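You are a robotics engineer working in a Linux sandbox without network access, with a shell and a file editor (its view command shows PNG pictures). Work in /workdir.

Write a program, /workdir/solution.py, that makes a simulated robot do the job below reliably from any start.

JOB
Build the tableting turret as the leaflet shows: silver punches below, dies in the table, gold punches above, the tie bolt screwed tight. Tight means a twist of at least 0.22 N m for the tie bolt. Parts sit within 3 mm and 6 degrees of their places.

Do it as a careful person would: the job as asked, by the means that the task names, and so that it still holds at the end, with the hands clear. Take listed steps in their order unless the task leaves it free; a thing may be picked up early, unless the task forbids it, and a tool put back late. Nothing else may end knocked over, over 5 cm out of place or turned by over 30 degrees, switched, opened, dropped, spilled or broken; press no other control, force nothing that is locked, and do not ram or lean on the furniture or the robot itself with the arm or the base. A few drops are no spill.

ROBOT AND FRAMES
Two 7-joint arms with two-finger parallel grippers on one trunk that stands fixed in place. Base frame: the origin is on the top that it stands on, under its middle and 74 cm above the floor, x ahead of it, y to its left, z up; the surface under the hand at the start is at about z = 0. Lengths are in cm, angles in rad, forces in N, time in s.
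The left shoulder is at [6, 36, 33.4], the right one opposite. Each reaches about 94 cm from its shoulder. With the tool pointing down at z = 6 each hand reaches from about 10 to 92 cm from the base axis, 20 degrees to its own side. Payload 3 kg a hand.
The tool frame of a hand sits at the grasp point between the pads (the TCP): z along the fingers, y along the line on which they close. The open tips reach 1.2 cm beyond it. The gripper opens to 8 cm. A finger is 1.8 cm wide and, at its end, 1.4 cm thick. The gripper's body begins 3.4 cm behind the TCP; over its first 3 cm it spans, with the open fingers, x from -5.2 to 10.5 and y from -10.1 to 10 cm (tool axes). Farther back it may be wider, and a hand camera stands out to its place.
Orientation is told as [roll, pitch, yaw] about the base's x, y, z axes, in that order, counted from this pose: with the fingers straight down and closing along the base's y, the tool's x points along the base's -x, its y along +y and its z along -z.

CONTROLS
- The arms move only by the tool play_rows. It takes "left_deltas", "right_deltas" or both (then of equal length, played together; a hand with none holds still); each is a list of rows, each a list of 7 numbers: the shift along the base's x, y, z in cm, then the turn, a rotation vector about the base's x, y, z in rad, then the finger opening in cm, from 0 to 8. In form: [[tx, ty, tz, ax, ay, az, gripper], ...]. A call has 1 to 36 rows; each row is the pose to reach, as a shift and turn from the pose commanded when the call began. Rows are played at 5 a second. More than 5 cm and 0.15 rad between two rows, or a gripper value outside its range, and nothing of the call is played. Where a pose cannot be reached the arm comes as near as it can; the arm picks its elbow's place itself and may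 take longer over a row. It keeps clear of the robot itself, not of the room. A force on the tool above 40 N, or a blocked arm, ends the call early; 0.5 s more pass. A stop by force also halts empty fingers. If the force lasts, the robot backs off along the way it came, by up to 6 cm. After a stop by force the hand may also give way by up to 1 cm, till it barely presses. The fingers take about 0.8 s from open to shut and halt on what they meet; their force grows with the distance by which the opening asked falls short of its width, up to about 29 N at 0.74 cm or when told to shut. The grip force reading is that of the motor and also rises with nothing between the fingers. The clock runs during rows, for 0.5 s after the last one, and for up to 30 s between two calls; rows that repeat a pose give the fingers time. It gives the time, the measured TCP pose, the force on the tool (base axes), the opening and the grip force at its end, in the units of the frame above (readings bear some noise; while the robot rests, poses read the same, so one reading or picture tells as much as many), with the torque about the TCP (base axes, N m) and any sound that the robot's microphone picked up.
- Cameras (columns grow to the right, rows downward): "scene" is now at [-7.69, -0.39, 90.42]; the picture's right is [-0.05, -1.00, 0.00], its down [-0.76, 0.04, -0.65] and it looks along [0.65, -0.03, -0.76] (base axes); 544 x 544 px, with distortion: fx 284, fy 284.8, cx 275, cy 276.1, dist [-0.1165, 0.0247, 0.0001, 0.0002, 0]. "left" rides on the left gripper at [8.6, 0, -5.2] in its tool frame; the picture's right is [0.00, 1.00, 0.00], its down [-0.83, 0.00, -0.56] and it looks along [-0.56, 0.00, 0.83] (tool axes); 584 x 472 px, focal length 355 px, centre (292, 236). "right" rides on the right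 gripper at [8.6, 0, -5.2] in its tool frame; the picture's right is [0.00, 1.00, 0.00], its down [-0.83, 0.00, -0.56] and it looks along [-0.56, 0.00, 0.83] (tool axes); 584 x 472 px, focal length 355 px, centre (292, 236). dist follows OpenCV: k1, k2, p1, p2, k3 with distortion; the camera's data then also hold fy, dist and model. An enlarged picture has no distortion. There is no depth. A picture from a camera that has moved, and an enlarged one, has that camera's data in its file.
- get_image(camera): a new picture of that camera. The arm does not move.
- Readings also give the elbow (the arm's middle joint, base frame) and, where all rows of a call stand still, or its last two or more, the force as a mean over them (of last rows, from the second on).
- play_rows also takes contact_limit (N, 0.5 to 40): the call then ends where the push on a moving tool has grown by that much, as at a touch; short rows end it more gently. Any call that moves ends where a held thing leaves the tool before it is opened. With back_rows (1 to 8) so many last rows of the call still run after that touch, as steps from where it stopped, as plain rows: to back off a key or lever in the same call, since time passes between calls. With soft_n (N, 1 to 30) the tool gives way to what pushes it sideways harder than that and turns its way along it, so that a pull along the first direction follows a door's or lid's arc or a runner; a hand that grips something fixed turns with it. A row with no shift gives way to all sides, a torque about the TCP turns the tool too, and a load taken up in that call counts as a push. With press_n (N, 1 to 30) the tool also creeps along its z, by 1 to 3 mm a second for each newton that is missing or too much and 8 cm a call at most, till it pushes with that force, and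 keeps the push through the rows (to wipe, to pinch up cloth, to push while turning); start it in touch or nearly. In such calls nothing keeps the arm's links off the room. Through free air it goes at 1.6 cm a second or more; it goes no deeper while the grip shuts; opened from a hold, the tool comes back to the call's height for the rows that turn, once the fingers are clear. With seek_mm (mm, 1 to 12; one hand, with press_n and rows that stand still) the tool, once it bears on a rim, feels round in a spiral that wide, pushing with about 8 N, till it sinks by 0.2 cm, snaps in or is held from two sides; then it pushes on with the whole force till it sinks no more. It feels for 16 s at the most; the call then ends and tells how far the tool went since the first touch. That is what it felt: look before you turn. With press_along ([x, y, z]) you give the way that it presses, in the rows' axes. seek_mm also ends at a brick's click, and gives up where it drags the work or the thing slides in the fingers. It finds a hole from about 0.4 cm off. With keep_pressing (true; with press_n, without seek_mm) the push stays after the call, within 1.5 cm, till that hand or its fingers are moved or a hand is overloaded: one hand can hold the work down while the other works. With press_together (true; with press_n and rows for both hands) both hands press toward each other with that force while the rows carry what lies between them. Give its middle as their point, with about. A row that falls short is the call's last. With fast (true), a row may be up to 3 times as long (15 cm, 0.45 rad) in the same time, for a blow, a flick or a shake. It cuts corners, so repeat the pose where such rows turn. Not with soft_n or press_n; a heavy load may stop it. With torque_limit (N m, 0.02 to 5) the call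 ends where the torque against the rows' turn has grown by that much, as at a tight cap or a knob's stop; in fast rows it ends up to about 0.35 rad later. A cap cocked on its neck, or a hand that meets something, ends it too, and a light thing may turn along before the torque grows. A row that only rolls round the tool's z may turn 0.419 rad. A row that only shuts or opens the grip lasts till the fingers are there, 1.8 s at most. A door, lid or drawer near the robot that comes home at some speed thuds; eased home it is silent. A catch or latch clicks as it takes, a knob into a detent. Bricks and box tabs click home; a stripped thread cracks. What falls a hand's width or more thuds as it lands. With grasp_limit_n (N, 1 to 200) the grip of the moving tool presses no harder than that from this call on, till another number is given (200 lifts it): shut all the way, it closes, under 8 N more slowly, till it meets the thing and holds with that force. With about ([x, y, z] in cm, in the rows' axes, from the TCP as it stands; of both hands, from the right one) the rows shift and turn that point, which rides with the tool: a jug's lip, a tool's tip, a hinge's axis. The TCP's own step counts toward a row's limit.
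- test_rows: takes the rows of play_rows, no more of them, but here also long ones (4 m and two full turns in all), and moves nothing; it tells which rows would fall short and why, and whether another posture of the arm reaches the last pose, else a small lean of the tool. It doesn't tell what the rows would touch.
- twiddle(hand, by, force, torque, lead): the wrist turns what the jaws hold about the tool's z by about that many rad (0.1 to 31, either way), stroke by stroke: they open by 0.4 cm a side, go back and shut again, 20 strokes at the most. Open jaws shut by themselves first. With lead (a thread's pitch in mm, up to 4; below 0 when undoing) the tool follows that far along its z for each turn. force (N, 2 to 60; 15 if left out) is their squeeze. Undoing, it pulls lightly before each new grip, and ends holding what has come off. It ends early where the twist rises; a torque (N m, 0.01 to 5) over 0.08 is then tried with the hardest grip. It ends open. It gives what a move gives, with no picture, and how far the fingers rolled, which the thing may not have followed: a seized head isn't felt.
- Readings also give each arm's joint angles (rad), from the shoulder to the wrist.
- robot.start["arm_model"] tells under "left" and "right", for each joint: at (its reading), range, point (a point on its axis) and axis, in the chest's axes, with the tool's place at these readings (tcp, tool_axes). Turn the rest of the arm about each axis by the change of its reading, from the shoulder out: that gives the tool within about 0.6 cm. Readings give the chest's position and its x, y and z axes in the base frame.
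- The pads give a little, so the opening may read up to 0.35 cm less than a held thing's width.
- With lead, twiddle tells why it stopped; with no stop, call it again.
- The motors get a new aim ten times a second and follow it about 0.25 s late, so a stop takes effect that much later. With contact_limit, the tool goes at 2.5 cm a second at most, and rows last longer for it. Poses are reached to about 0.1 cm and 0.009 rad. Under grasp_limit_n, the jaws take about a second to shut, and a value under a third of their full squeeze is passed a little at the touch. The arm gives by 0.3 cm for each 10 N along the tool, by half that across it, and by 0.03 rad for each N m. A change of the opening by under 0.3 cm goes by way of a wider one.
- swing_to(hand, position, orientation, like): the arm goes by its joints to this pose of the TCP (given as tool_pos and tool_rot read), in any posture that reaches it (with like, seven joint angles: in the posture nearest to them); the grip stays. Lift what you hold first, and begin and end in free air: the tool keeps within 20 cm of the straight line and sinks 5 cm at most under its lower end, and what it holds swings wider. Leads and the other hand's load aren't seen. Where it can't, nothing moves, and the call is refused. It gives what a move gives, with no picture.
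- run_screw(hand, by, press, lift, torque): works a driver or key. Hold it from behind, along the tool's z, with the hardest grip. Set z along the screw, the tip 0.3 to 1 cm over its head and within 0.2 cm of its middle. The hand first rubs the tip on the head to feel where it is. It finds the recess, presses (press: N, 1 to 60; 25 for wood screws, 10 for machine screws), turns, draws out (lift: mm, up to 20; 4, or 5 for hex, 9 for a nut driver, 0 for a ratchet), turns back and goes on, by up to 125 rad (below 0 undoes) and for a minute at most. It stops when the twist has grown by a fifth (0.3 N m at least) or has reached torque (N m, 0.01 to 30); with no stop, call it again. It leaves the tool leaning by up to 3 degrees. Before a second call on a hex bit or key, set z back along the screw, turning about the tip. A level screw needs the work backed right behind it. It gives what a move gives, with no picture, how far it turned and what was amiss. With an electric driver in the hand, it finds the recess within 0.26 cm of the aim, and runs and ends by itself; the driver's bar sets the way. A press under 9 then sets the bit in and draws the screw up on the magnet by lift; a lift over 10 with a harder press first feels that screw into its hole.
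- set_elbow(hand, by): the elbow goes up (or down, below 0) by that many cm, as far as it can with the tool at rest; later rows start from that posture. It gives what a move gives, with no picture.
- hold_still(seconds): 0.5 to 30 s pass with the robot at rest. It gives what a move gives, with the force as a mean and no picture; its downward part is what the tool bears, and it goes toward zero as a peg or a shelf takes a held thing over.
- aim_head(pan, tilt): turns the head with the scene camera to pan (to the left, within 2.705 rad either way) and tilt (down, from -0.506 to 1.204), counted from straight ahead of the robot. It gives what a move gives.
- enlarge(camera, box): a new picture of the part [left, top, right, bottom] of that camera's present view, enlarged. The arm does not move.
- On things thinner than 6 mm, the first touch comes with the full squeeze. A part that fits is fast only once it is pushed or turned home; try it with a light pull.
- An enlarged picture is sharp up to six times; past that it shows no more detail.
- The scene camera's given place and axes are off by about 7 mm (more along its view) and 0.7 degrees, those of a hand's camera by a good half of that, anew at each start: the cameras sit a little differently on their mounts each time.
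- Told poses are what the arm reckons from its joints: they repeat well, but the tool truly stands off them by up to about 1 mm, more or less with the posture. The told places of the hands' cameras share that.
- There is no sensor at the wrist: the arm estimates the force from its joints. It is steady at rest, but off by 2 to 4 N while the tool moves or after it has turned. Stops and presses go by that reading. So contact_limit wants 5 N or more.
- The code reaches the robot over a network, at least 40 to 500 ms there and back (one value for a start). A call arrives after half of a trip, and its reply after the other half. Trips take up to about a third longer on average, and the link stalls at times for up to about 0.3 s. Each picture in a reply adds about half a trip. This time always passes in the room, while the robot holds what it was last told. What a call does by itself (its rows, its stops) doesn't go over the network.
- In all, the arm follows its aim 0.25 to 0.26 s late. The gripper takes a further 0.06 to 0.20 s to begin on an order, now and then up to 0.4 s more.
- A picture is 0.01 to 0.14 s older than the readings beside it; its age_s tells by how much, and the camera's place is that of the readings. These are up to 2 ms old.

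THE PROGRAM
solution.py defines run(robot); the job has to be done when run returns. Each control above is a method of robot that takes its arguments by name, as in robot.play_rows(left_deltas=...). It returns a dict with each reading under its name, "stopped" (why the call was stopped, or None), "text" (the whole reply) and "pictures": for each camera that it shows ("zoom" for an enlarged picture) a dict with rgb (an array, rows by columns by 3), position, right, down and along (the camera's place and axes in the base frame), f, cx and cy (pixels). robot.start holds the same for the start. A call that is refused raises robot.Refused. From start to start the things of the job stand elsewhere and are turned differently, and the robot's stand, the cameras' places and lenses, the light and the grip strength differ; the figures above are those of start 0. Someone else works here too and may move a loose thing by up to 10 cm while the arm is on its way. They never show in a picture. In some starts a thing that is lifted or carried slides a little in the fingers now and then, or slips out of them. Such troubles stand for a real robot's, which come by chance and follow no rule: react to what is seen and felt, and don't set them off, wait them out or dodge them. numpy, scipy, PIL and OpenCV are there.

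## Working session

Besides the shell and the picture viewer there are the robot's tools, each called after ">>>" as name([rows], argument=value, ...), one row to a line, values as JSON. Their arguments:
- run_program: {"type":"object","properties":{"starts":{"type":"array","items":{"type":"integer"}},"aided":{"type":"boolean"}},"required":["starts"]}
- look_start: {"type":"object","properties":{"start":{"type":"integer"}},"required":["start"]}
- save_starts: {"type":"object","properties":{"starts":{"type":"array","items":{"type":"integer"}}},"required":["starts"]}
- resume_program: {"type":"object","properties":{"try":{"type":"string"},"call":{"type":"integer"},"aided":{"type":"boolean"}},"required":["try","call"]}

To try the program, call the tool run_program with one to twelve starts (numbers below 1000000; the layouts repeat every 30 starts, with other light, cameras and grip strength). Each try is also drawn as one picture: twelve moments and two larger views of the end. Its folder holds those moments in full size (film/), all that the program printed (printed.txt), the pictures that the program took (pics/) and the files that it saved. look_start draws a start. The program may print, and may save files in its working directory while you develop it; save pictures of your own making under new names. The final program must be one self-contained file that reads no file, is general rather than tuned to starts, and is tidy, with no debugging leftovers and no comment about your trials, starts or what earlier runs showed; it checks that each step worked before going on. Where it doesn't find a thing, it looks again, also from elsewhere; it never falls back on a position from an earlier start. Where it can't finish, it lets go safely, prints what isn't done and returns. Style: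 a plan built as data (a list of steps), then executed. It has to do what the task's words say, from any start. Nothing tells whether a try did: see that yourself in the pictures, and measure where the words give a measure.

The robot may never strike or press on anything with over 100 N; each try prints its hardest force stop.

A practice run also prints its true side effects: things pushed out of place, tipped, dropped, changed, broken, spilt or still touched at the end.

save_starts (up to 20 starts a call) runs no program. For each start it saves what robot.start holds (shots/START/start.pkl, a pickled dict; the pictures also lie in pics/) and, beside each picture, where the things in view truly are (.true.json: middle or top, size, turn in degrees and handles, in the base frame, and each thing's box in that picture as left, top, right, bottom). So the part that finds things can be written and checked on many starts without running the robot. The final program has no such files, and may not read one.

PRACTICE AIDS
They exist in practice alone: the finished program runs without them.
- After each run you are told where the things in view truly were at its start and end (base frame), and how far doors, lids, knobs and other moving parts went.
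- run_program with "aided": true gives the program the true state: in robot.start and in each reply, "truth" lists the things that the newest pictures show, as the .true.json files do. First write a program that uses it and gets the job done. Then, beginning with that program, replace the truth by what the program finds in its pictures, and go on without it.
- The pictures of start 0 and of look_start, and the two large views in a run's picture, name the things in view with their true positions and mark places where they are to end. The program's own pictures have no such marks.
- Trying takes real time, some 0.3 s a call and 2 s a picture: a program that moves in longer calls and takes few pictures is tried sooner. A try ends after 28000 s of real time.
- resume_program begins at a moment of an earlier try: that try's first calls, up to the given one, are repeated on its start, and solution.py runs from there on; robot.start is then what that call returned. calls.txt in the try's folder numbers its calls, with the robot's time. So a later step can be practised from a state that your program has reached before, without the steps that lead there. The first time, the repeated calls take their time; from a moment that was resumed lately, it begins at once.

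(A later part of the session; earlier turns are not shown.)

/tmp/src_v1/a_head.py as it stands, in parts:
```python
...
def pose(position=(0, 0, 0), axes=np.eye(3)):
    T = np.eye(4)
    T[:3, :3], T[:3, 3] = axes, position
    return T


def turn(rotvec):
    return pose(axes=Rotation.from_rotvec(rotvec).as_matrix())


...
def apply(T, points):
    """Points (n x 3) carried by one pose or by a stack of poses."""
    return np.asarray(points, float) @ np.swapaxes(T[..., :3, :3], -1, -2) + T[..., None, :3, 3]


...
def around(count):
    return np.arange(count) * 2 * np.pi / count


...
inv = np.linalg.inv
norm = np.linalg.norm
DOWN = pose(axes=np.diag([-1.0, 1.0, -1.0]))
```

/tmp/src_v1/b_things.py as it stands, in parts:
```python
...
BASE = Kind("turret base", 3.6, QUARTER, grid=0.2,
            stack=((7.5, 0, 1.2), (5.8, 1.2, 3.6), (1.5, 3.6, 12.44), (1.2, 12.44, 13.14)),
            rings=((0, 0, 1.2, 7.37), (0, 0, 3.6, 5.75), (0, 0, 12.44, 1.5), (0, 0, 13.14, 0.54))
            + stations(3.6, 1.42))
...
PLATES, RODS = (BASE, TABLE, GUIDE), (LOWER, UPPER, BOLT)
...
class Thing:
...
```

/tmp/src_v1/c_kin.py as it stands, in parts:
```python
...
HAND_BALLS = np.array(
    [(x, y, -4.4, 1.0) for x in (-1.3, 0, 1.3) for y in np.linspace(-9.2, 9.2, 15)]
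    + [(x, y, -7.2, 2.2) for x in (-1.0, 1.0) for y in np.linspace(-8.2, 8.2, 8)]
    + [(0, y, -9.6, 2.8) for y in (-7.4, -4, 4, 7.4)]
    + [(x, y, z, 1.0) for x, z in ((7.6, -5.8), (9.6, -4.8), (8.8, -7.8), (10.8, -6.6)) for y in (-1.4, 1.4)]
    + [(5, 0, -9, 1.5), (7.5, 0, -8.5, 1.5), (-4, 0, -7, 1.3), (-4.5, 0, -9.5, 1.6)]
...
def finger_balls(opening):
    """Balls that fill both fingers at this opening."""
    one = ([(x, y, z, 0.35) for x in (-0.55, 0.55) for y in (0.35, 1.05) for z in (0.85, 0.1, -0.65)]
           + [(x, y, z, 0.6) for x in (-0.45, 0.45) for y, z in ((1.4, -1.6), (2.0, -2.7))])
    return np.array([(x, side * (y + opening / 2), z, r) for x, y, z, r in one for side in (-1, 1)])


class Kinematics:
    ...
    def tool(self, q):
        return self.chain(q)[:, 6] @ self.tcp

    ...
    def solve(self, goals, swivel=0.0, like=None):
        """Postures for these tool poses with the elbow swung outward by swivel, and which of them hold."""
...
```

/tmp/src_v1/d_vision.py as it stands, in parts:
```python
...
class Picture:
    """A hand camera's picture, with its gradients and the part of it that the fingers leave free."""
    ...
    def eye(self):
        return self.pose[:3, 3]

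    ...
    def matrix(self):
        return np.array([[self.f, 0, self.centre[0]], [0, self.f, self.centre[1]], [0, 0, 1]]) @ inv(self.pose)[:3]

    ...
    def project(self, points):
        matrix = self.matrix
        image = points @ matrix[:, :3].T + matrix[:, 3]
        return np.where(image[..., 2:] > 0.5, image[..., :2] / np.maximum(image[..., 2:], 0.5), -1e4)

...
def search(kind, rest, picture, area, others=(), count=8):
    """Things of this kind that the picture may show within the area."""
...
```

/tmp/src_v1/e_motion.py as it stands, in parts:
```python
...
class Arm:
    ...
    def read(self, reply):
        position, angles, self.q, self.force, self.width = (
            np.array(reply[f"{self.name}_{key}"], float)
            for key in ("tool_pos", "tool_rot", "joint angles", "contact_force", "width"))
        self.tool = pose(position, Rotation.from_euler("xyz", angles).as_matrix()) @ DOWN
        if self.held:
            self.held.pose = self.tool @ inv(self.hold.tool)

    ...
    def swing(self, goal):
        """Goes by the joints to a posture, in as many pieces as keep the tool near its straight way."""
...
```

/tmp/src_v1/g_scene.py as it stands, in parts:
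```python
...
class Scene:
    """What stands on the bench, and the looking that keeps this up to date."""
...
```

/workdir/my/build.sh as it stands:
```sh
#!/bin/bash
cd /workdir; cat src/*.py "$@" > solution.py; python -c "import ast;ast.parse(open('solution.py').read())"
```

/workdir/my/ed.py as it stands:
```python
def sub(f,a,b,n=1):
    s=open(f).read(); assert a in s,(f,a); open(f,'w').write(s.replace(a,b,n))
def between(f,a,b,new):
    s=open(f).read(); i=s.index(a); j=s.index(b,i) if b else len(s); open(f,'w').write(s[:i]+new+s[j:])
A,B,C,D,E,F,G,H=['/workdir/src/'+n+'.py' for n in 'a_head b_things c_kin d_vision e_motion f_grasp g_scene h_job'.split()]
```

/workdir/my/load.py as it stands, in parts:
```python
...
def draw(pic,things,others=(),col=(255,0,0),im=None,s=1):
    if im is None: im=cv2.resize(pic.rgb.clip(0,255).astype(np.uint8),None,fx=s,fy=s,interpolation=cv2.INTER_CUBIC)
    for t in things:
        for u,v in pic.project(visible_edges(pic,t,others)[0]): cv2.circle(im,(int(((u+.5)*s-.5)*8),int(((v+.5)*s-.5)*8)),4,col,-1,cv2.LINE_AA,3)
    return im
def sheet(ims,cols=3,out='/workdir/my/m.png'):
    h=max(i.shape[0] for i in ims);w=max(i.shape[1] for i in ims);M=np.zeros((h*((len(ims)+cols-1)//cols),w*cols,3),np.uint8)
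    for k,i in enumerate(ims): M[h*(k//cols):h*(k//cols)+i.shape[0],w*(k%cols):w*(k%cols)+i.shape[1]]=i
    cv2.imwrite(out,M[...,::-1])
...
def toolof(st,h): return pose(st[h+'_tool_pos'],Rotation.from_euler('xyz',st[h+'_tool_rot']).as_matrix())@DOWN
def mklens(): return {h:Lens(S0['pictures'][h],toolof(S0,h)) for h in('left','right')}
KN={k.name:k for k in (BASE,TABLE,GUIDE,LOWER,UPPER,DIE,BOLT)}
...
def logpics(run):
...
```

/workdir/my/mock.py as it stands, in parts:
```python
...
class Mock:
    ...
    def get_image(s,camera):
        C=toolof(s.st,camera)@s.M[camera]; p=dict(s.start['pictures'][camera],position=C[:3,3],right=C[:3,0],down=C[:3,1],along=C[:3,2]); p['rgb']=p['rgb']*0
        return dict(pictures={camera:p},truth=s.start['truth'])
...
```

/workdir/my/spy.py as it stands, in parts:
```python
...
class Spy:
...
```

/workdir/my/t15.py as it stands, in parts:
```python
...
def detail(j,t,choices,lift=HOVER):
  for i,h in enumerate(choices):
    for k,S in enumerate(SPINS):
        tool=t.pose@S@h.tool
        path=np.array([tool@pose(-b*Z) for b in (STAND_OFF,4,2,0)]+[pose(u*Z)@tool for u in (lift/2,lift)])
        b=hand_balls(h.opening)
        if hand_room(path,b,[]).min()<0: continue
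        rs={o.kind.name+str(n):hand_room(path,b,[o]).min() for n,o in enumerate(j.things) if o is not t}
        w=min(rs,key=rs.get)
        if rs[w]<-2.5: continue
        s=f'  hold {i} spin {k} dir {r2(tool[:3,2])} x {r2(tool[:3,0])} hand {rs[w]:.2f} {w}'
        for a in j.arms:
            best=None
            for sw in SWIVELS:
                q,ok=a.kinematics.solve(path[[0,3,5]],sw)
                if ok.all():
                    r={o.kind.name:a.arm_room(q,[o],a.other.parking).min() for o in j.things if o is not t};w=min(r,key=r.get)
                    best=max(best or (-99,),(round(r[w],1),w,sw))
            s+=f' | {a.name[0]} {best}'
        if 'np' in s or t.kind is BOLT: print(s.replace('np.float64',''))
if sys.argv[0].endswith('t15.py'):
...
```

```bash
cd /workdir && sed -n '/STEP fit the die table/,$p' runs/023_start27/debug.txt | grep -E 'take|held|lowered|rest|TROUBLE' | sed 's/ cpu[0-9]*//; s/np.float64//; s/ err .*//' | cut -c1-125 | sed -n '7,78p'
```

```text
[141 385s]    held ('off', [0.17, 0.51, 0.17], 'tilt', 9, 'yaw', (1.9)) w 2.97 F [0.5, 0.2, -4.8]
[143 390s]    lowered; left 0.34
[146 393s]    rest 0.98 moved [-0.02, -0.11, 0.0] ('off', [0.06, 0.0, -0.05], 'tilt', 0, 'yaw', (4.0))
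[146 393s] take die table [75.5, -4.1, 3.9] right cost 1.08 w 3.0 tilt 15
[155 411s]    held ('off', [0.09, -0.05, -0.02], 'tilt', 0, 'yaw', (0.8)) w 2.97 F [1.4, -0.8, -7.7]
[157 416s]    lowered; left 2.09
[158 420s]     # play_rows ['the right tool went since the first touch: [-0.08, 0.09, -1.1]', 'stopped in row 3 (right hand):
[159 421s]    lowered; left 1.05
[161 440s]    lowered; left 0.95
[162 457s] TROUBLE the die table did not go in 
[166 464s]    held ('off', [0.29, 0.15, -0.08], 'tilt', 12, 'yaw', (3.1)) w 2.94 F [2.6, 3.0, -8.4]
[168 468s]    lowered; left 1.07
[171 471s]    rest 0.97 moved [-0.41, -0.55, 0.0] ('off', [0.46, 0.5, -0.05], 'tilt', 0, 'yaw', (3.0))
[171 471s] take die table [75.2, -4.5, 3.9] right cost 1.34 w 3.0 tilt 15
[180 487s]    held ('off', [-0.05, 0.0, 0.03], 'tilt', 0, 'yaw', (0.0)) w 2.97 F [0.3, -1.5, -6.8]
[182 492s]    lowered; left 1.88
[183 502s]     # play_rows ['right hand out of reach, approached as far as the arm can: row 3 (row 3: the arm is stretched; s
[184 504s]    lowered; left 1.05
[186 523s]    lowered; left 0.9
[187 538s]     # play_rows ['the right tool went since the first touch: [0.57, -0.06, -0.48]', 'stopped in row 3 (right hand)
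[187 538s] TROUBLE the die table did not go in 
[191 544s]    held ('off', [0.18, 0.16, 0.1], 'tilt', 8, 'yaw', (-4.1)) w 2.94 F [1.1, 1.7, -7.2]
[193 548s]    lowered; left 0.68
[196 551s]    rest 0.99 moved [0.02, -0.09, 0.0] ('off', [0.06, 0.1, -0.05], 'tilt', 0, 'yaw', (-4.0))
[196 551s] take die table [75.6, -4.1, 3.9] right cost 1.82 w 3.0 tilt 15
[205 566s]    held ('off', [-0.09, -0.05, 0.08], 'tilt', 0, 'yaw', (0.1)) w 2.97 F [1.1, -0.1, -9.3]
[208 573s]    lowered; left 0.52
[209 577s]     # play_rows ['the right tool went since the first touch: [0.01, -0.02, -0.54]', 'stopped in row 3 (right hand)
[210 578s]    lowered; left -0.03
[213 582s]    rest 0.95 moved [-0.05, -0.04, -0.01] ('off', [0.01, -0.01, -0.01], 'tilt', 0, 'yaw', (0.0))
[213 582s] take ring die [53.7, -7.0, 1.1] left cost 2.1 w 3.0 tilt 15
[225 606s]    held ('off', [0.06, 0.02, -0.01], 'tilt', 0) w 2.9 F [1.0, -2.4, -3.7]
[228 613s]    lowered; left -0.06
[231 616s]    rest 0.96 moved [0.01, -0.01, -0.09] ('off', [0.09, -0.07, 0.03], 'tilt', 0)
[231 616s] take ring die [52.6, -14.7, 1.1] left cost 1.86 w 3.0 tilt 15
[241 636s]    held ('off', [0.17, -0.03, -0.01], 'tilt', 0) w 2.9 F [0.7, -1.8, -3.6]
[244 642s]    lowered; left 0.02
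[247 645s]    rest 0.96 moved [0.0, -0.02, -0.03] ('off', [0.13, -0.1, 0.03], 'tilt', 0)
[247 645s] take ring die [50.6, -35.1, 1.1] right cost 1.5 w 3.0 tilt 15
[258 673s]    held ('off', [0.13, -0.01, -0.01], 'tilt', 0) w 2.9 F [-2.5, -3.6, -1.9]
[260 677s]    lowered; left 0.03
[263 680s]    rest 0.92 moved [0.05, -0.04, -0.0] ('off', [0.06, 0.0, 0.01], 'tilt', 0)
[263 680s] take ring die [75.6, -14.0, 1.1] left cost 3.77 w 3.0 tilt 30
[275 710s]    held ('off', [0.01, -0.05, -0.01], 'tilt', 0) w 2.9 F [-4.8, -1.0, -3.4]
[277 714s]    lowered; left 0.85
[278 730s]     # play_rows ['the left tool went since the first touch: [-0.35, -0.08, -0.03]', 'stopped in row 3 (left hand):
[278 730s]    lowered; left -0.19
[281 733s]    rest 0.98 moved [-0.02, -0.02, -0.02] ('off', [0.12, 0.05, 0.03], 'tilt', 0)
[281 733s] take ring die [75.5, -38.7, 1.5] right cost 2.1 w 3.0 tilt 15
[291 752s]    held ('off', [-0.07, -0.11, 0.03], 'tilt', 0) w 2.9 F [-0.2, -3.8, -3.0]
[294 758s]    lowered; left -0.03
[297 761s]    rest 0.96 moved [-0.02, 0.0, -0.03] ('off', [0.01, -0.19, 0.03], 'tilt', 0)
[297 761s] take punch guide [88.4, 14.3, 2.2] left cost 2.7 w 3.0 tilt 30
[308 784s]    held ('off', [-0.09, -0.15, 0.06], 'tilt', 0, 'yaw', (-1.5)) w 2.94 F [2.4, -1.3, -5.4]
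[310 789s]    lowered; left 0.53
[311 792s]     # play_rows ['the left tool went since the first touch: [-0.09, -0.08, -0.51]', 'stopped in row 3 (left hand):
[312 793s]    lowered; left -0.03
[315 796s]    rest 0.99 moved [0.01, -0.01, 0.05] ('off', [0.03, -0.0, 0.04], 'tilt', 0, 'yaw', (-1.6))
[315 796s] take tie bolt [55.7, 8.5, 1.2] left cost 5.19 w 0.8 tilt 105
[326 820s]    held ('off', [0.01, 0.0, 0.07], 'tilt', 83) w 0.66 F [0.2, 1.2, 1.8]
[328 825s]    lowered; left 0.03
[331 828s]    rest 0.56 moved [0.28, 0.46, -0.0] ('off', [-0.04, -0.6, -0.0], 'tilt', 83)
[331 828s] take tie bolt [71.8, -3.5, 1.2] left cost 2.63 w 0.8 tilt 90
[340 847s]    held ('off', [-0.02, 0.05, 0.07], 'tilt', 0) w 0.66 F [0.2, -2.5, -3.2]
[343 856s]    lowered; left 1.07
[345 875s]    lowered; left 0.95
[347 893s]    lowered; left 0.83
[348 910s] TROUBLE the tie bolt did not go in 
[353 922s]    held ('off', [-0.04, 0.02, 0.51], 'tilt', 74) w 0.66 F [2.5, -0.7, 3.6]
[355 926s]    lowered; left 0.02
[358 929s]    rest 0.8 moved [-0.01, -0.1, 0.0] ('off', [0.06, -0.1, -0.0], 'tilt', 83)
[358 929s] take tie bolt [79.6, 45.9, 1.2] left cost 2.58 w 0.8 tilt 90
```

```bash
cd /workdir && python - <<'E'
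exec(open('my/load.py').read())
D=pickle.load(open('/workdir/runs/023_start27/log.pkl','rb'))
for i in list(range(340,347))+list(range(368,374)):
    k,a,r=D['log'][i]
    if k!='get_image': print(i+1,k,r.get('left_tool_pos'),toolof(r,'left')[:3,0].round(2),toolof(r,'left')[:3,2].round(2),r.get('left_contact_force'),r.get('left_moment'),str(r['stopped'])[:70],[(t['centre'],t['tilt']) for t in r['truth'] if t['name'] in('tie bolt','punch guide')])
E
ls runs/023_start27/film; sed -n '/STEP fit the tie/,$p' runs/023_start27/debug.txt | grep -E 'lowered' | cut -c1-50 | tr '\n' ' '
```

```text
341 play_rows [49.71, 35.9, 34.62] [-0. -0.  1.] [-0.74  0.68 -0.  ] [-1.0, 0.6, -3.0] [0.54, 0.13, 0.25] None [([49.6, 35.9, 21.6], 0), ([49.7, 35.9, 31.8], 0)]
342 play_rows [49.7, 35.84, 32.65] [-0. -0.  1.] [-0.74  0.68 -0.  ] [0.6, -0.3, -0.4] [0.05, -0.11, -0.08] None [([49.6, 35.9, 21.6], 0), ([49.7, 35.9, 29.9], 0)]
343 play_rows [49.72, 35.8, 26.63] [-0.  0.  1.] [-0.74  0.68 -0.  ] [-1.1, -1.1, 1.9] [-0.15, -0.08, -0.19] stopped in row 18 (left hand): the force on the tool changed by as muc [([49.6, 35.9, 21.7], 3), ([49.7, 35.9, 23.8], 0)]
344 play_rows [49.82, 35.73, 26.46] [-0.01  0.01  1.  ] [-0.71  0.7  -0.02] [3.5, -0.2, 7.7] [-0.33, -0.24, 0.23] None [([49.7, 35.9, 21.7], 5), ([49.7, 35.9, 23.7], 1)]
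345 play_rows [49.77, 35.73, 26.51] [-0.01  0.    1.  ] [-0.72  0.69 -0.01] [1.5, -4.1, 2.3] [-0.11, -0.04, -0.21] stopped in row 3 (left hand): the force on the tool changed by as much [([49.6, 35.9, 21.7], 4), ([49.7, 35.9, 23.7], 1)]
346 play_rows [50.09, 35.64, 26.42] [0.01 0.   1.  ] [-0.73  0.68  0.01] [-4.7, -2.9, 9.3] [-0.39, -0.01, -0.13] None [([49.8, 35.9, 21.8], 7), ([49.9, 35.8, 23.7], 3)]
347 play_rows [50.1, 35.6, 26.39] [0.01 0.   1.  ] [-0.73  0.69  0.  ] [0.5, 1.2, 0.1] [0.02, 0.08, 0.07] stopped in row 3 (left hand): the force on the tool changed by as much [([49.7, 35.8, 21.8], 7), ([49.9, 35.8, 23.6], 4)]
369 play_rows [49.7, 35.84, 34.63] [-0.  0.  1.] [-0.74  0.68 -0.  ] [2.1, -4.2, -3.1] [0.57, -0.1, 0.0] None [([49.5, 35.9, 21.6], 0), ([49.7, 35.9, 31.8], 0)]
370 play_rows [49.67, 35.84, 32.75] [-0. -0.  1.] [-0.73  0.68  0.  ] [-1.3, 1.0, -0.4] [0.04, 0.05, 0.04] None [([49.5, 35.9, 21.6], 0), ([49.6, 35.9, 29.9], 0)]
371 play_rows [49.69, 35.82, 26.66] [-0.01  0.01  1.  ] [-0.74  0.68 -0.01] [0.8, 0.5, 1.3] [-0.02, 0.07, 0.02] stopped in row 18 (left hand): the force on the tool changed by as muc [([49.6, 35.9, 21.6], 2), ([49.6, 35.9, 23.8], 0)]
372 play_rows [50.23, 35.62, 26.44] [0. 0. 1.] [-0.73  0.68 -0.  ] [-2.2, 0.2, 6.1] [-0.16, 0.33, 0.03] None [([49.9, 35.8, 21.7], 6), ([50.1, 35.7, 23.6], 2)]
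373 play_rows [50.15, 35.64, 26.45] [0. 0. 1.] [-0.73  0.68 -0.  ] [-1.4, -1.3, 0.8] [0.04, 0.09, -0.02] stopped in row 3 (left hand): the force on the tool changed by as much [([49.8, 35.8, 21.7], 6), ([50.0, 35.8, 23.6], 3)]
374 play_rows [50.62, 35.35, 26.13] [0.   0.01 1.  ] [-0.74  0.68 -0.01] [-3.8, -2.9, 8.7] [-0.38, -0.16, -0.2] None [([50.2, 35.7, 21.8], 10), ([50.3, 35.6, 23.3], 6)]
00_0s.png
01_60s.png
02_88s.png
03_174s.png
04_217s.png
05_315s.png
06_401s.png
07_580s.png
08_730s.png
09_1026s.png
10_1217s.png
11_1440s.png
[328 825s cpu177]    lowered; left 0.03 err [0.03, [343 856s cpu180]    lowered; left 1.07 err [0.04, [345 875s cpu180]    lowered; left 0.95 err [-0.05 [347 893s cpu180]    lowered; left 0.83 err [0.01, [355 926s cpu181]    lowered; left 0.02 err [-0.01 [371 957s cpu183]    lowered; left 1.06 err [0.01, [373 976s cpu183]    lowered; left 0.85 err [-0.08 [375 994s cpu183]    lowered; left 0.58 err [-0.05 [383 1026s cpu184]    lowered; left -0.01 err [-0. [399 1058s cpu187]    lowered; left 1.09 err [0.05 [401 1077s cpu187]    lowered; left 0.87 err [0.0, [403 1095s cpu187]    lowered; left 0.65 err [-0.0 [412 1127s cpu188]    lowered; left 0.1 err [0.04, [428 1158s cpu190]    lowered; left 1.07 err [0.01 [430 1177s cpu190]    lowered; left 0.93 err [-0.0 [432 1195s cpu190]    lowered; left 0.73 err [-0.0 [440 1228s cpu191]    lowered; left -0.04 err [-0. [456 1260s cpu194]    lowered; left 1.07 err [-0.0 [458 1279s cpu194]    lowered; left 0.93 err [0.03 [460 1297s cpu194]    lowered; left 0.76 err [-0.0 [468 1330s cpu195]    lowered; left 0.01 err [-0.0 [484 1361s cpu198]    lowered; left 1.04 err [-0.0 [486 1380s cpu198]    lowered; left 0.75 err [-0.0 [488 1398s cpu198]    lowered; left 0.6 err [0.01, [496 1430s cpu199]    lowered; left -0.01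 err [-0. 
```

```bash
cd /workdir && cat > my/e7.py <<'E'


def run(robot):
    R=Spy(robot); s=Scene(R); L,Rt=s.arms; out=[]
    def go(a,T):
        q,ok=a.kinematics.solve([T]); assert ok[0]; a.swing(q[0])
    go(Rt,pose((50,-25,45))@DOWN)
    cam=pose((50,12,48),np.array([[-1,0,0],[0,0,-1],[0,-1,0]]).T)
    best=None
    for r in around(8):
        T=cam@turn(r*Z)@inv(L.lens.mount); q,ok=L.kinematics.solve([T])
        if ok[0] and T[2,2]<0 and (best is None or T[2,2]<best[2,2]): best=T
    go(L,best)
    for yaw in (0,0.8,1.57,-0.8,-1.57):
        go(Rt,pose((50,-22,40))@turn(yaw*Z)@DOWN)
        out.append((Rt.tool,R.get_image(camera='left')['pictures']['left']))
    pickle.dump(out,open('hand.pkl','wb'))
E
my/build.sh my/spy.py my/e7.py
```

```text
(no output)
```

>>> run_program(starts=[13], aided=true)

```text
start 13: the program ran to its end; ended at 17 s after 12 calls; force stops 0; side effects: none; picture: runs/024_start13/film.png
truly, at the start (base frame, cm): turret base middle [26.0, -2.9, 6.6], turned -95.0 degrees; die table middle [25.0, 14.5, 3.9], turned -78.0 degrees; punch guide middle [19.3, -23.5, 2.2], turned 117.0 degrees; lower punch middle [43.6, 25.4, 7.5], turned -90.0 degrees; ring die middle [11.1, -3.0, 1.1], turned -158.0 degrees; upper punch middle [45.3, 1.1, 7.5], turned -94.0 degrees; lower punch middle [43.6, 19.9, 7.5], turned -90.0 degrees; ring die middle [12.2, 15.1, 1.1], turned 137.0 degrees; upper punch middle [44.9, -4.4, 7.5], turned -94.0 degrees; lower punch middle [43.6, 14.4, 7.5], turned -90.0 degrees; ring die middle [14.0, 23.0, 1.1], turned 12.0 degrees; upper punch middle [44.5, -9.8, 7.5], turned -94.0 degrees; lower punch middle [43.5, 8.9, 7.5], turned -90.0 degrees; ring die middle [39.9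, 38.2, 1.1], turned 122.0 degrees; upper punch middle [44.1, -15.3, 7.5], turned -94.0 degrees; tie bolt middle [40.0, -32.9, 1.2], turned -174.0 degrees
truly, at the end (base frame, cm): turret base middle [26.0, -2.9, 6.6], turned -95.0 degrees; die table middle [25.0, 14.5, 3.9], turned -78.0 degrees; punch guide middle [19.3, -23.5, 2.2], turned 117.0 degrees; lower punch middle [43.6, 25.4, 7.5], turned -90.0 degrees; ring die middle [11.1, -3.0, 1.1], turned -158.0 degrees; upper punch middle [45.3, 1.1, 7.5], turned -94.0 degrees; lower punch middle [43.6, 19.9, 7.5], turned -90.0 degrees; ring die middle [12.2, 15.1, 1.1], turned 137.0 degrees; upper punch middle [44.9, -4.4, 7.5], turned -94.0 degrees; lower punch middle [43.6, 14.4, 7.5], turned -90.0 degrees; ring die middle [14.0, 23.0, 1.1], turned 12.0 degrees; upper punch middle [44.5, -9.8, 7.5], turned -94.0 degrees; lower punch middle [43.5, 8.9, 7.5], turned -90.0 degrees; ring die middle [39.9, 38.2, 1.1], turned 122.0 degrees; upper punch middle [44.1, -15.3, 7.5], turned -94.0 degrees; tie bolt middle [40.0, -32.9, 1.2], turned -174.0 degrees
```

```bash
cd /workdir && cat > my/t16.py <<'E'
exec(open('my/load.py').read())
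O=pickle.load(open('runs/024_start13/hand.pkl','rb'));lens=[p.lens for p in logpics('019_start13')]
L=mklens()['left'];import re,ast
L.error=np.array(ast.literal_eval(re.findall(r'calibrated \d+ (.*)',open('runs/019_start13/debug.txt').read())[-1])[0])/[1,1,1,100,100,100,100]
ims=[]
for T,p in O:
    P=Picture(p,L,8);s=20;c=T[:3,3]
    W=np.array([[-1/s,0,c[0]+13],[0,0,c[1]],[0,-1/s,c[2]+22],[0,0,1]])
    H=P.matrix@W
    im=cv2.warpPerspective(p['rgb'],H,(520,500),flags=cv2.INTER_CUBIC|cv2.WARP_INVERSE_MAP)
    m=np.zeros(im.shape[:2],np.uint8)
    for b in np.r_[HAND_BALLS,finger_balls(8)]:
        w=apply(T,[b[:3]]);u=inv(H)@np.r_[P.project(w)[0],1];u=u[:2]/u[2]
        cv2.circle(m,tuple(u.astype(int)),int(b[3]*s*(P.eye[1]-c[1])/(P.eye[1]-w[0,1])),1,-1)
    im[(m-cv2.erode(m,np.ones((3,3))))>0]=(255,0,0);ims.append(im)
sheet(ims)
E
python my/t16.py
```

```text
(no output)
```

View /workdir/my/m.png

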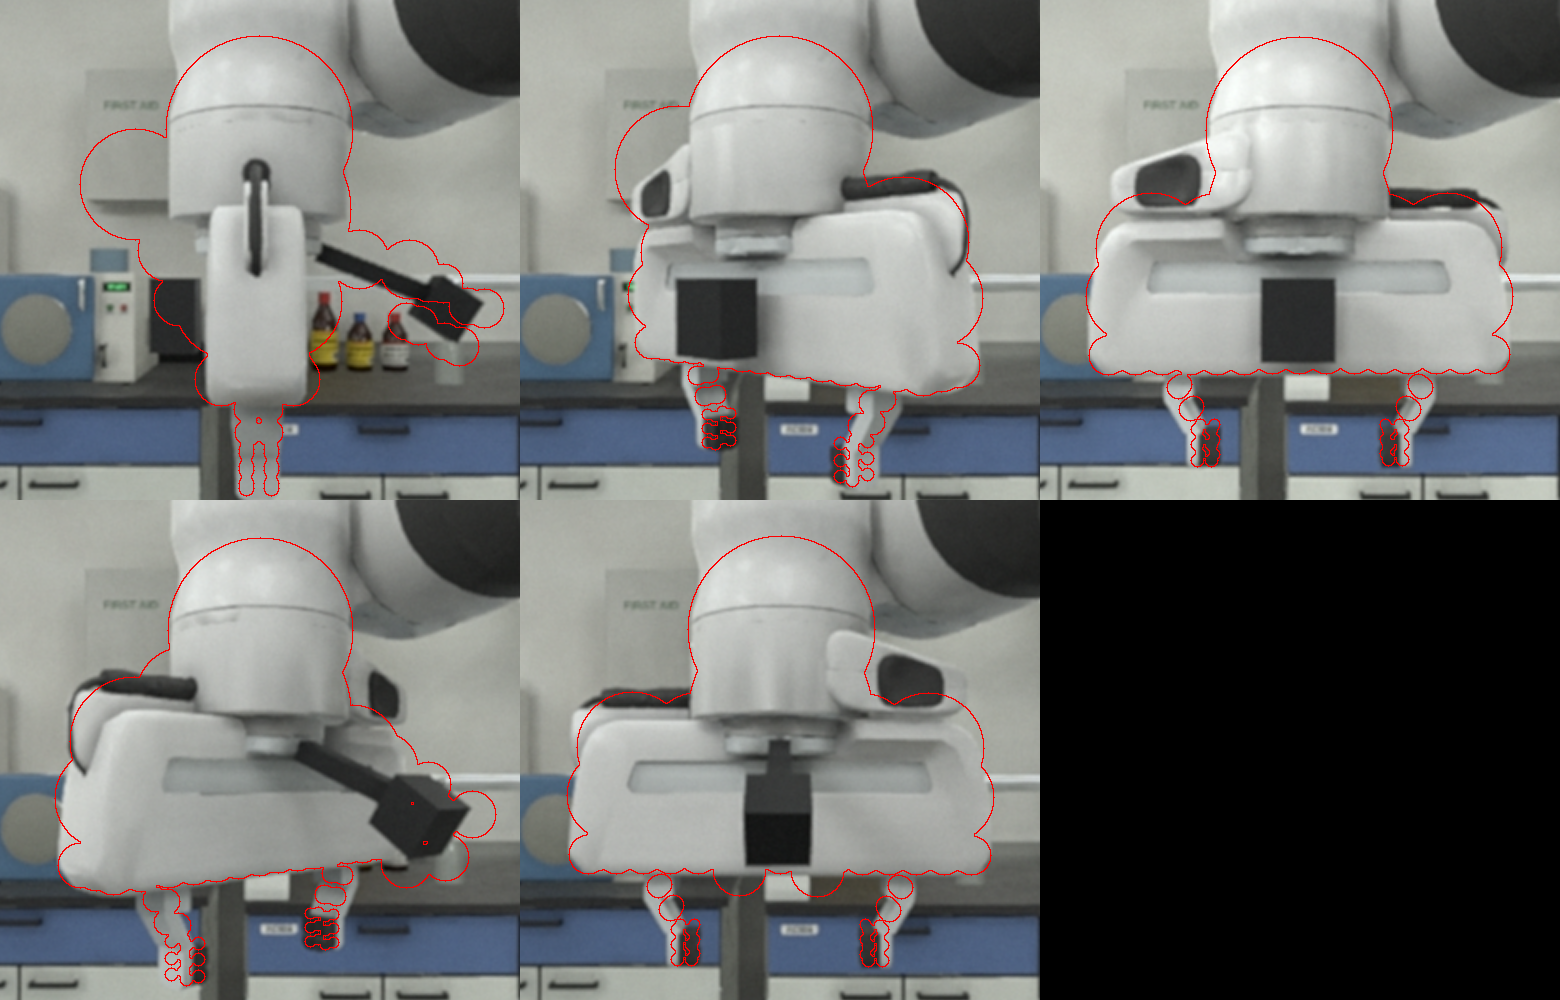

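```bash
cd /workdir && export OMP_NUM_THREADS=1 OPENBLAS_NUM_THREADS=1 && python - <<'E'
exec(open('my/ed.py').read())
between(C,'# Balls (x, y, z, radius) in the tool','def finger_balls','''# Balls (x, y, z, radius) in the tool frame: the gripper's body, the box on its back, its camera, the flange.
HAND_BALLS = np.array(
    [(x, y, -4.4, 1.0) for x in (-1.0, 1.0) for y in np.linspace(-9.2, 9.2, 15)]
    + [(0, y, z, 2.25) for z in (-6.7, -9.4) for y in np.linspace(-8.1, 8.1, 9)] + [(0, 0, -8.2, 3.0)]
    + [(-4.3, y, z, 1.15) for y in (-0.8, 0.8) for z in (-5.8, -7.9)]
    + [(4.3, 0, -8.8, 1.0), (6.3, 0, -7.9, 1.0), (9.05, 0, -6.6, 2.0)]
    + [(0, 0, -13, 4.7), (0, 0, -17, 4.7), (0, -6.4, -13, 2.4), (0, 6.4, -13, 2.4)])


''')
E
cat > my/t17.py <<'E'
exec(open('/workdir/my/load.py').read())
import re
def heldpics(run):
    P={p.n:p for p in logpics(run)};out=[]
    for l in open(f'/workdir/runs/{run}/debug.txt'):
        m=re.search(r'\] take (\w+ \w+)',l)
        if m: k=KN[m[1]]
        m=re.match(r'\[(\d+) .*held',l)
        if m and k is not BASE:
            p=P[int(m[1])];tool=p.told_pose@inv(p.lens.told_mount)
            t=min([t for t in p.truth if t['name']==k.name],key=lambda t:norm(t['centre']-tool[:3,3]+(5*Z if k in RODS else 0)))
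            if t['tilt']<30: out.append((p,tool,Thing(k,pose(t['centre'])@turn(np.radians(t['yaw'])*Z)@pose(-k.height/2*Z)),t))
    return out
if sys.argv[0].endswith('t17.py'):
    H=heldpics('023_start28');H2=heldpics('023_start27')
    print([h[2].kind.name for h in H])
    sheet([cv2.resize(draw(p,[t]),None,fx=.8,fy=.8,interpolation=cv2.INTER_AREA) for p,_,t,_ in [H[0],H[4],H[5],H[9],H[10],H[11],H2[4],H2[-1],H[-1]]])
E
python my/t17.py
```

```text
Traceback (most recent call last):
  File "/workdir/my/t17.py", line 15, in <module>
    H=heldpics('023_start28');H2=heldpics('023_start27')
  File "/workdir/my/t17.py", line 10, in heldpics
    p=P[int(m[1])];tool=p.told_pose@inv(p.lens.told_mount)
      ~^^^^^^^^^^^
KeyError: 331
```

View /workdir/my/m.png

```text
The path /workdir/my/m.png does not exist. Please provide a valid path.
```

```bash
cd /workdir && export OMP_NUM_THREADS=1 OPENBLAS_NUM_THREADS=1 && ls -la runs/023_start28/ runs/023_start27 | head -30; grep '^\[33' runs/023_start28/debug.txt | cut -c1-150; sed -i "s/\\\\\[(\\\\d+) \.\*held'/\\\\[(\\\\d+) .*   held'/" my/t17.py; grep -n "held'" my/t17.py; python my/t17.py
```

```text
runs/023_start27:
total 79532
drwxr-xr-x  4 agent agent     4096 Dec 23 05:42 .
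drwxr-xr-x 56 agent agent     4096 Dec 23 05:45 ..
-rw-r--r--  1 agent agent    10855 Jan  1  1970 calls.txt
-rw-r--r--  1 agent agent    26263 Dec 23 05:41 debug.txt
drwxr-xr-x  2 agent agent     4096 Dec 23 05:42 film
-rw-r--r--  1 agent agent  1189533 Jan  1  1970 film.png
-rw-r--r--  1 agent agent 79874934 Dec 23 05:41 log.pkl
drwxr-xr-x  2 agent agent    12288 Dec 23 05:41 pics
-rw-r--r--  1 agent agent      628 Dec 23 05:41 printed.txt
-rw-r--r--  1 agent agent    86731 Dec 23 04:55 solution.py
-rw-r--r--  1 agent agent   207624 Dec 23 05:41 states.pkl

runs/023_start28/:
total 63404
drwxr-xr-x  4 agent agent     4096 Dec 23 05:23 .
drwxr-xr-x 56 agent agent     4096 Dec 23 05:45 ..
-rw-r--r--  1 agent agent     7139 Jan  1  1970 calls.txt
-rw-r--r--  1 agent agent    16042 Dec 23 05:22 debug.txt
drwxr-xr-x  2 agent agent     4096 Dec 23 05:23 film
-rw-r--r--  1 agent agent  1195132 Jan  1  1970 film.png
-rw-r--r--  1 agent agent 63449352 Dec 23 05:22 log.pkl
drwxr-xr-x  2 agent agent     4096 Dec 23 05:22 pics
-rw-r--r--  1 agent agent      157 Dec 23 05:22 printed.txt
-rw-r--r--  1 agent agent    86731 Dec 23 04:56 solution.py
-rw-r--r--  1 agent agent   143110 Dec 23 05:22 states.pkl
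[330 800s cpu226]    lowered; left 0.72 err [0.08, -0.01] F [4.9, -0.7, 0.6]
[331 803s cpu226]     # play_rows ['the left tool went since the first touch: [0.21, 0.01, -0.73]', 'stopped in row 3 (left hand): it sank and bears a
[332 804s cpu226]    lowered; left -0.01 err [0.05, -0.02] F [-0.5, -0.5, -0.6]
[335 807s cpu226]    rest 0.99 moved [-0.0, -0.01, 0.01] ('off', [-0.15, -0.07, 0.01], 'tilt', 0)
[335 807s cpu226] STEP take the hands clear 
8:        m=re.match(r'\[(\d+) .*   held',l)
['lower punch', 'lower punch', 'lower punch', 'lower punch', 'die table', 'ring die', 'ring die', 'ring die', 'ring die', 'ring die', 'punch guide', 'tie bolt', 'upper punch', 'upper punch', 'upper punch', 'upper punch']
```

View /workdir/my/m.png

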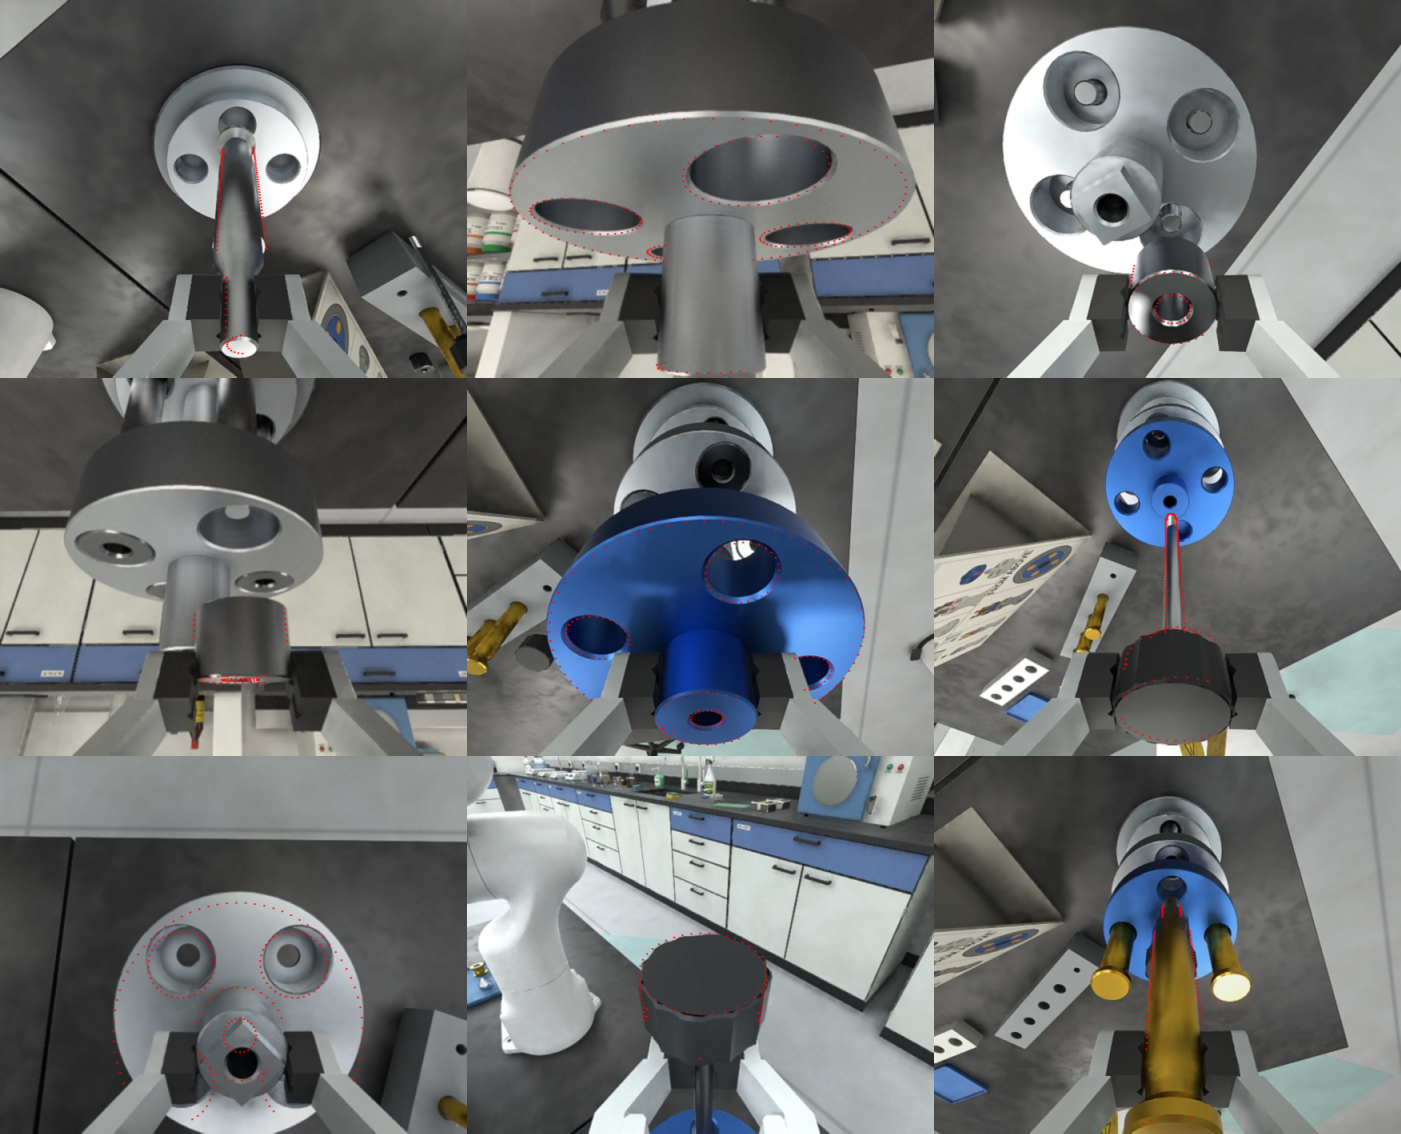

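```bash
cd /workdir && export OMP_NUM_THREADS=1 OPENBLAS_NUM_THREADS=1 && cat > my/slides.py <<'E'
# lists changes of the held part's true pose in the tool frame, call by call
exec(open('/workdir/my/load.py').read())
for run in sys.argv[1:]:
    D=pickle.load(open(f'{run}/log.pkl','rb'));last={};G=[];nh=0
    for i,(k,a,r) in enumerate(D['log']):
        if k=='get_image' or isinstance(r,str) or not r.get('truth'): continue
        for h in('left','right'):
            if r[h+'_grip_force']<10 or k=='twiddle': last.pop(h,None); continue
            T=toolof(r,h)
            if r[h+'_width']<.3:
                if h in last: print(' ',i+1,k,'LOST',last.pop(h)[0],'t',r['time'])
                continue
            c=[t for t in r['truth'] if t['name'] in KN and (h not in last or t['name']==last[h][0])]
            if not c: continue
            t=min(c,key=lambda t:norm(apply(inv(T),[t['centre']])[0]-last[h][1]) if h in last else norm((t['centre']-T[:3,3])*[1,1,.3]))
            p=apply(inv(T),[t['centre']])[0];G.append(r[h+'_grip_force']);nh+=h not in last
            if h in last and norm(p-last[h][1])>.22 and 'seek_mm' not in a and 'contact_limit' not in a: print(' ',i+1,k,t['name'],'t',r['time'],'moved in tool',(p-last[h][1]).round(2),'at',p.round(1),'tilt',last[h][2],t['tilt'],'up',T[2,:3].round(2),'w',r[h+'_width'])
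            last[h]=(t['name'],p,t['tilt'])
    print(run,'grip',np.median(G) if G else 0,'holds',nh)
E
python my/slides.py runs/019_start{2,7,9,13} runs/023_start{0,1,3,8,10,14,20,24,27,28} | cut -c1-170
```

```text
runs/019_start2 grip 28.1 holds 15
runs/019_start7 grip 38.0 holds 16
  46 play_rows turret base t 125.2 moved in tool [-1.02 -0.01  1.72] at [-3.2 -0.   5.6] tilt 0 0 up [ 0.5   0.   -0.87] w 2.96
  47 play_rows LOST turret base t 126.4
runs/019_start9 grip 20.950000000000003 holds 1
runs/019_start13 grip 42.0 holds 15
  49 swing_to turret base t 131.7 moved in tool [-0.11  0.04  0.25] at [-1.3  0.1  4.7] tilt 1 1 up [ 0.26 -0.   -0.97] w 2.94
runs/023_start0 grip 28.7 holds 1
  147 swing_to LOST ring die t 317.5
runs/023_start1 grip 26.0 holds 7
  48 swing_to turret base t 122.0 moved in tool [-0.27  0.    0.42] at [-2.2  0.1  4.5] tilt 0 0 up [ 0.49 -0.   -0.87] w 2.93
  49 swing_to turret base t 124.5 moved in tool [-0.35  0.02  0.43] at [-2.6  0.1  4.9] tilt 0 0 up [ 0.5  -0.   -0.87] w 2.89
  142 swing_to ring die t 312.2 moved in tool [-0.16 -0.02  0.16] at [-1.2 -0.1  1.7] tilt 2 3 up [ 0.5   0.   -0.87] w 2.93
  188 swing_to ring die t 395.7 moved in tool [-0.23  0.05 -0.02] at [-0.7  0.1  1.5] tilt 0 4 up [ 0.44  0.   -0.9 ] w 2.93
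  300 play_rows tie bolt t 597.2 moved in tool [-0.17  0.    0.26] at [ 1.2 -0.   2.5] tilt 83 90 up [ 0.58 -0.26 -0.77] w 0.65
  301 swing_to tie bolt t 599.2 moved in tool [-0.16 -0.04  0.25] at [ 1.1 -0.   2.8] tilt 90 97 up [ 0.6   0.13 -0.79] w 0.65
  304 play_rows tie bolt t 601.5 moved in tool [ 0.17  0.07 -0.22] at [ 1.2 -0.   2.6] tilt 98 91 up [ 0.58  0.25 -0.77] w 0.65
runs/023_start3 grip 26.0 holds 19
  48 swing_to LOST turret base t 122.3
runs/023_start8 grip 20.1 holds 1
runs/023_start10 grip 43.95 holds 6
  82 swing_to LOST turret base t 240.6
runs/023_start14 grip 34.9 holds 3
runs/023_start20 grip 41.05 holds 2
runs/023_start24 grip 39.0 holds 7
  127 swing_to die table t 315.0 moved in tool [1.26 0.01 0.72] at [-0.1  0.   3.1] tilt 9 12 up [ 0. -0. -1.] w 2.97
  128 swing_to die table t 318.9 moved in tool [-0.94 -0.02 -0.25] at [-1.   0.   2.9] tilt 12 13 up [ 0.7  -0.   -0.71] w 2.97
runs/023_start27 grip 35.0 holds 22
runs/023_start28 grip 38.0 holds 18
```

```bash
cd /workdir && python - <<'E'
import pickle,glob,re,collections
C=collections.Counter()
for f in glob.glob('runs/023_start*/log.pkl')+glob.glob('runs/019_start9/log.pkl'):
    D=pickle.load(open(f,'rb'))
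    for i,(k,a,r) in enumerate(D['log']):
        if isinstance(r,str): print(f,i+1,k,{x:(v if isinstance(v,str) else [round(y,2) for y in v]) for x,v in a.items()},r,'from',D['log'][i-1][2].get('left_joint angles'),D['log'][i-1][2].get('left_tool_pos'),D['log'][i-1][2].get('right_tool_pos')); continue
        if k=='get_image': continue
        for l in r['text'].split('\n'):
            if l and not l.startswith(('left_','right_','time','chest','head pan','left joints','right joints')): C[k+' '+str(bool(r['stopped']))+' '+re.sub(r'-?[\d.]+|left|right','#',l)]+=1
        if '023_start1/' in f and i==146: print(a['position'],r['left_tool_pos'],list(r.keys()))
for k,v in C.items(): print(v,k[:420])
E
```

```text
[57.99999960588258, 35.999999829161865, 47.99999969463883] [59.38, 19.77, 34.3] ['stopped', 'text', 'time', 'left_tool_pos', 'left_tool_rot', 'left_contact_force', 'left_moment', 'left_width', 'left_grip_force', 'left_joint angles', 'left_elbow', 'right_tool_pos', 'right_tool_rot', 'right_contact_force', 'right_moment', 'right_width', 'right_grip_force', 'right_joint angles', 'right_elbow', 'chest position', 'chest axes', 'head pan, tilt', 'stopped (left hand)', 'truth']
runs/023_start3/log.pkl 189 swing_to {'hand': 'left', 'position': [77.24, 49.77, 24.15], 'orientation': [0.0, 0.52, 1.75], 'like': [-0.31, 0.7, 0.0, 1.31, 0.55, 1.26, 1.23]} it found no way there; nothing moved from [0.267, 0.723, 0.019, 0.941, -0.281, 1.855, -0.628] [71.84, 23.42, 34.7] [40.05, -51.95, 45.02]
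91 play_rows True stopped in row # (# hand): the force on the tool changed by as much as was asked; the commanded pose now lies on the row's line, as far along as the tool got
4 swing_to True stops so far: #, the hardest at # N
2 swing_to True stopped (# hand): the force on the tool passed its limit at # N (the readings are from after the stop); the commanded pose is now the measured one
6 play_rows False stops so far: #, the hardest at # N
4 swing_to True stopped (# hand): the held thing # the tool; the commanded pose is now the measured one
26 play_rows False the # tool went since the first touch: [#, #, #]
8 play_rows True the # tool went since the first touch: [#, #, #]
8 play_rows True stopped in row # (# hand): it sank and bears again, or is held from two sides; the commanded pose is now the measured one
2 twiddle False fingers rolled: #
2 twiddle False strokes: #
2 twiddle True fingers rolled: #
2 twiddle True strokes: #
2 twiddle True stopped: the twist at the wrist rose to the torque asked for
1 play_rows True # hand out of reach, approached as far as the arm can: row # (row #: the arm is stretched; short by # cm and # rad)
1 play_rows False # hand out of reach, approached as far as the arm can: row # (row #: the arm is stretched; short by # cm and # rad)
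1 play_rows True stopped in row # (# hand): the held thing # the tool; the commanded pose is now the measured one
```

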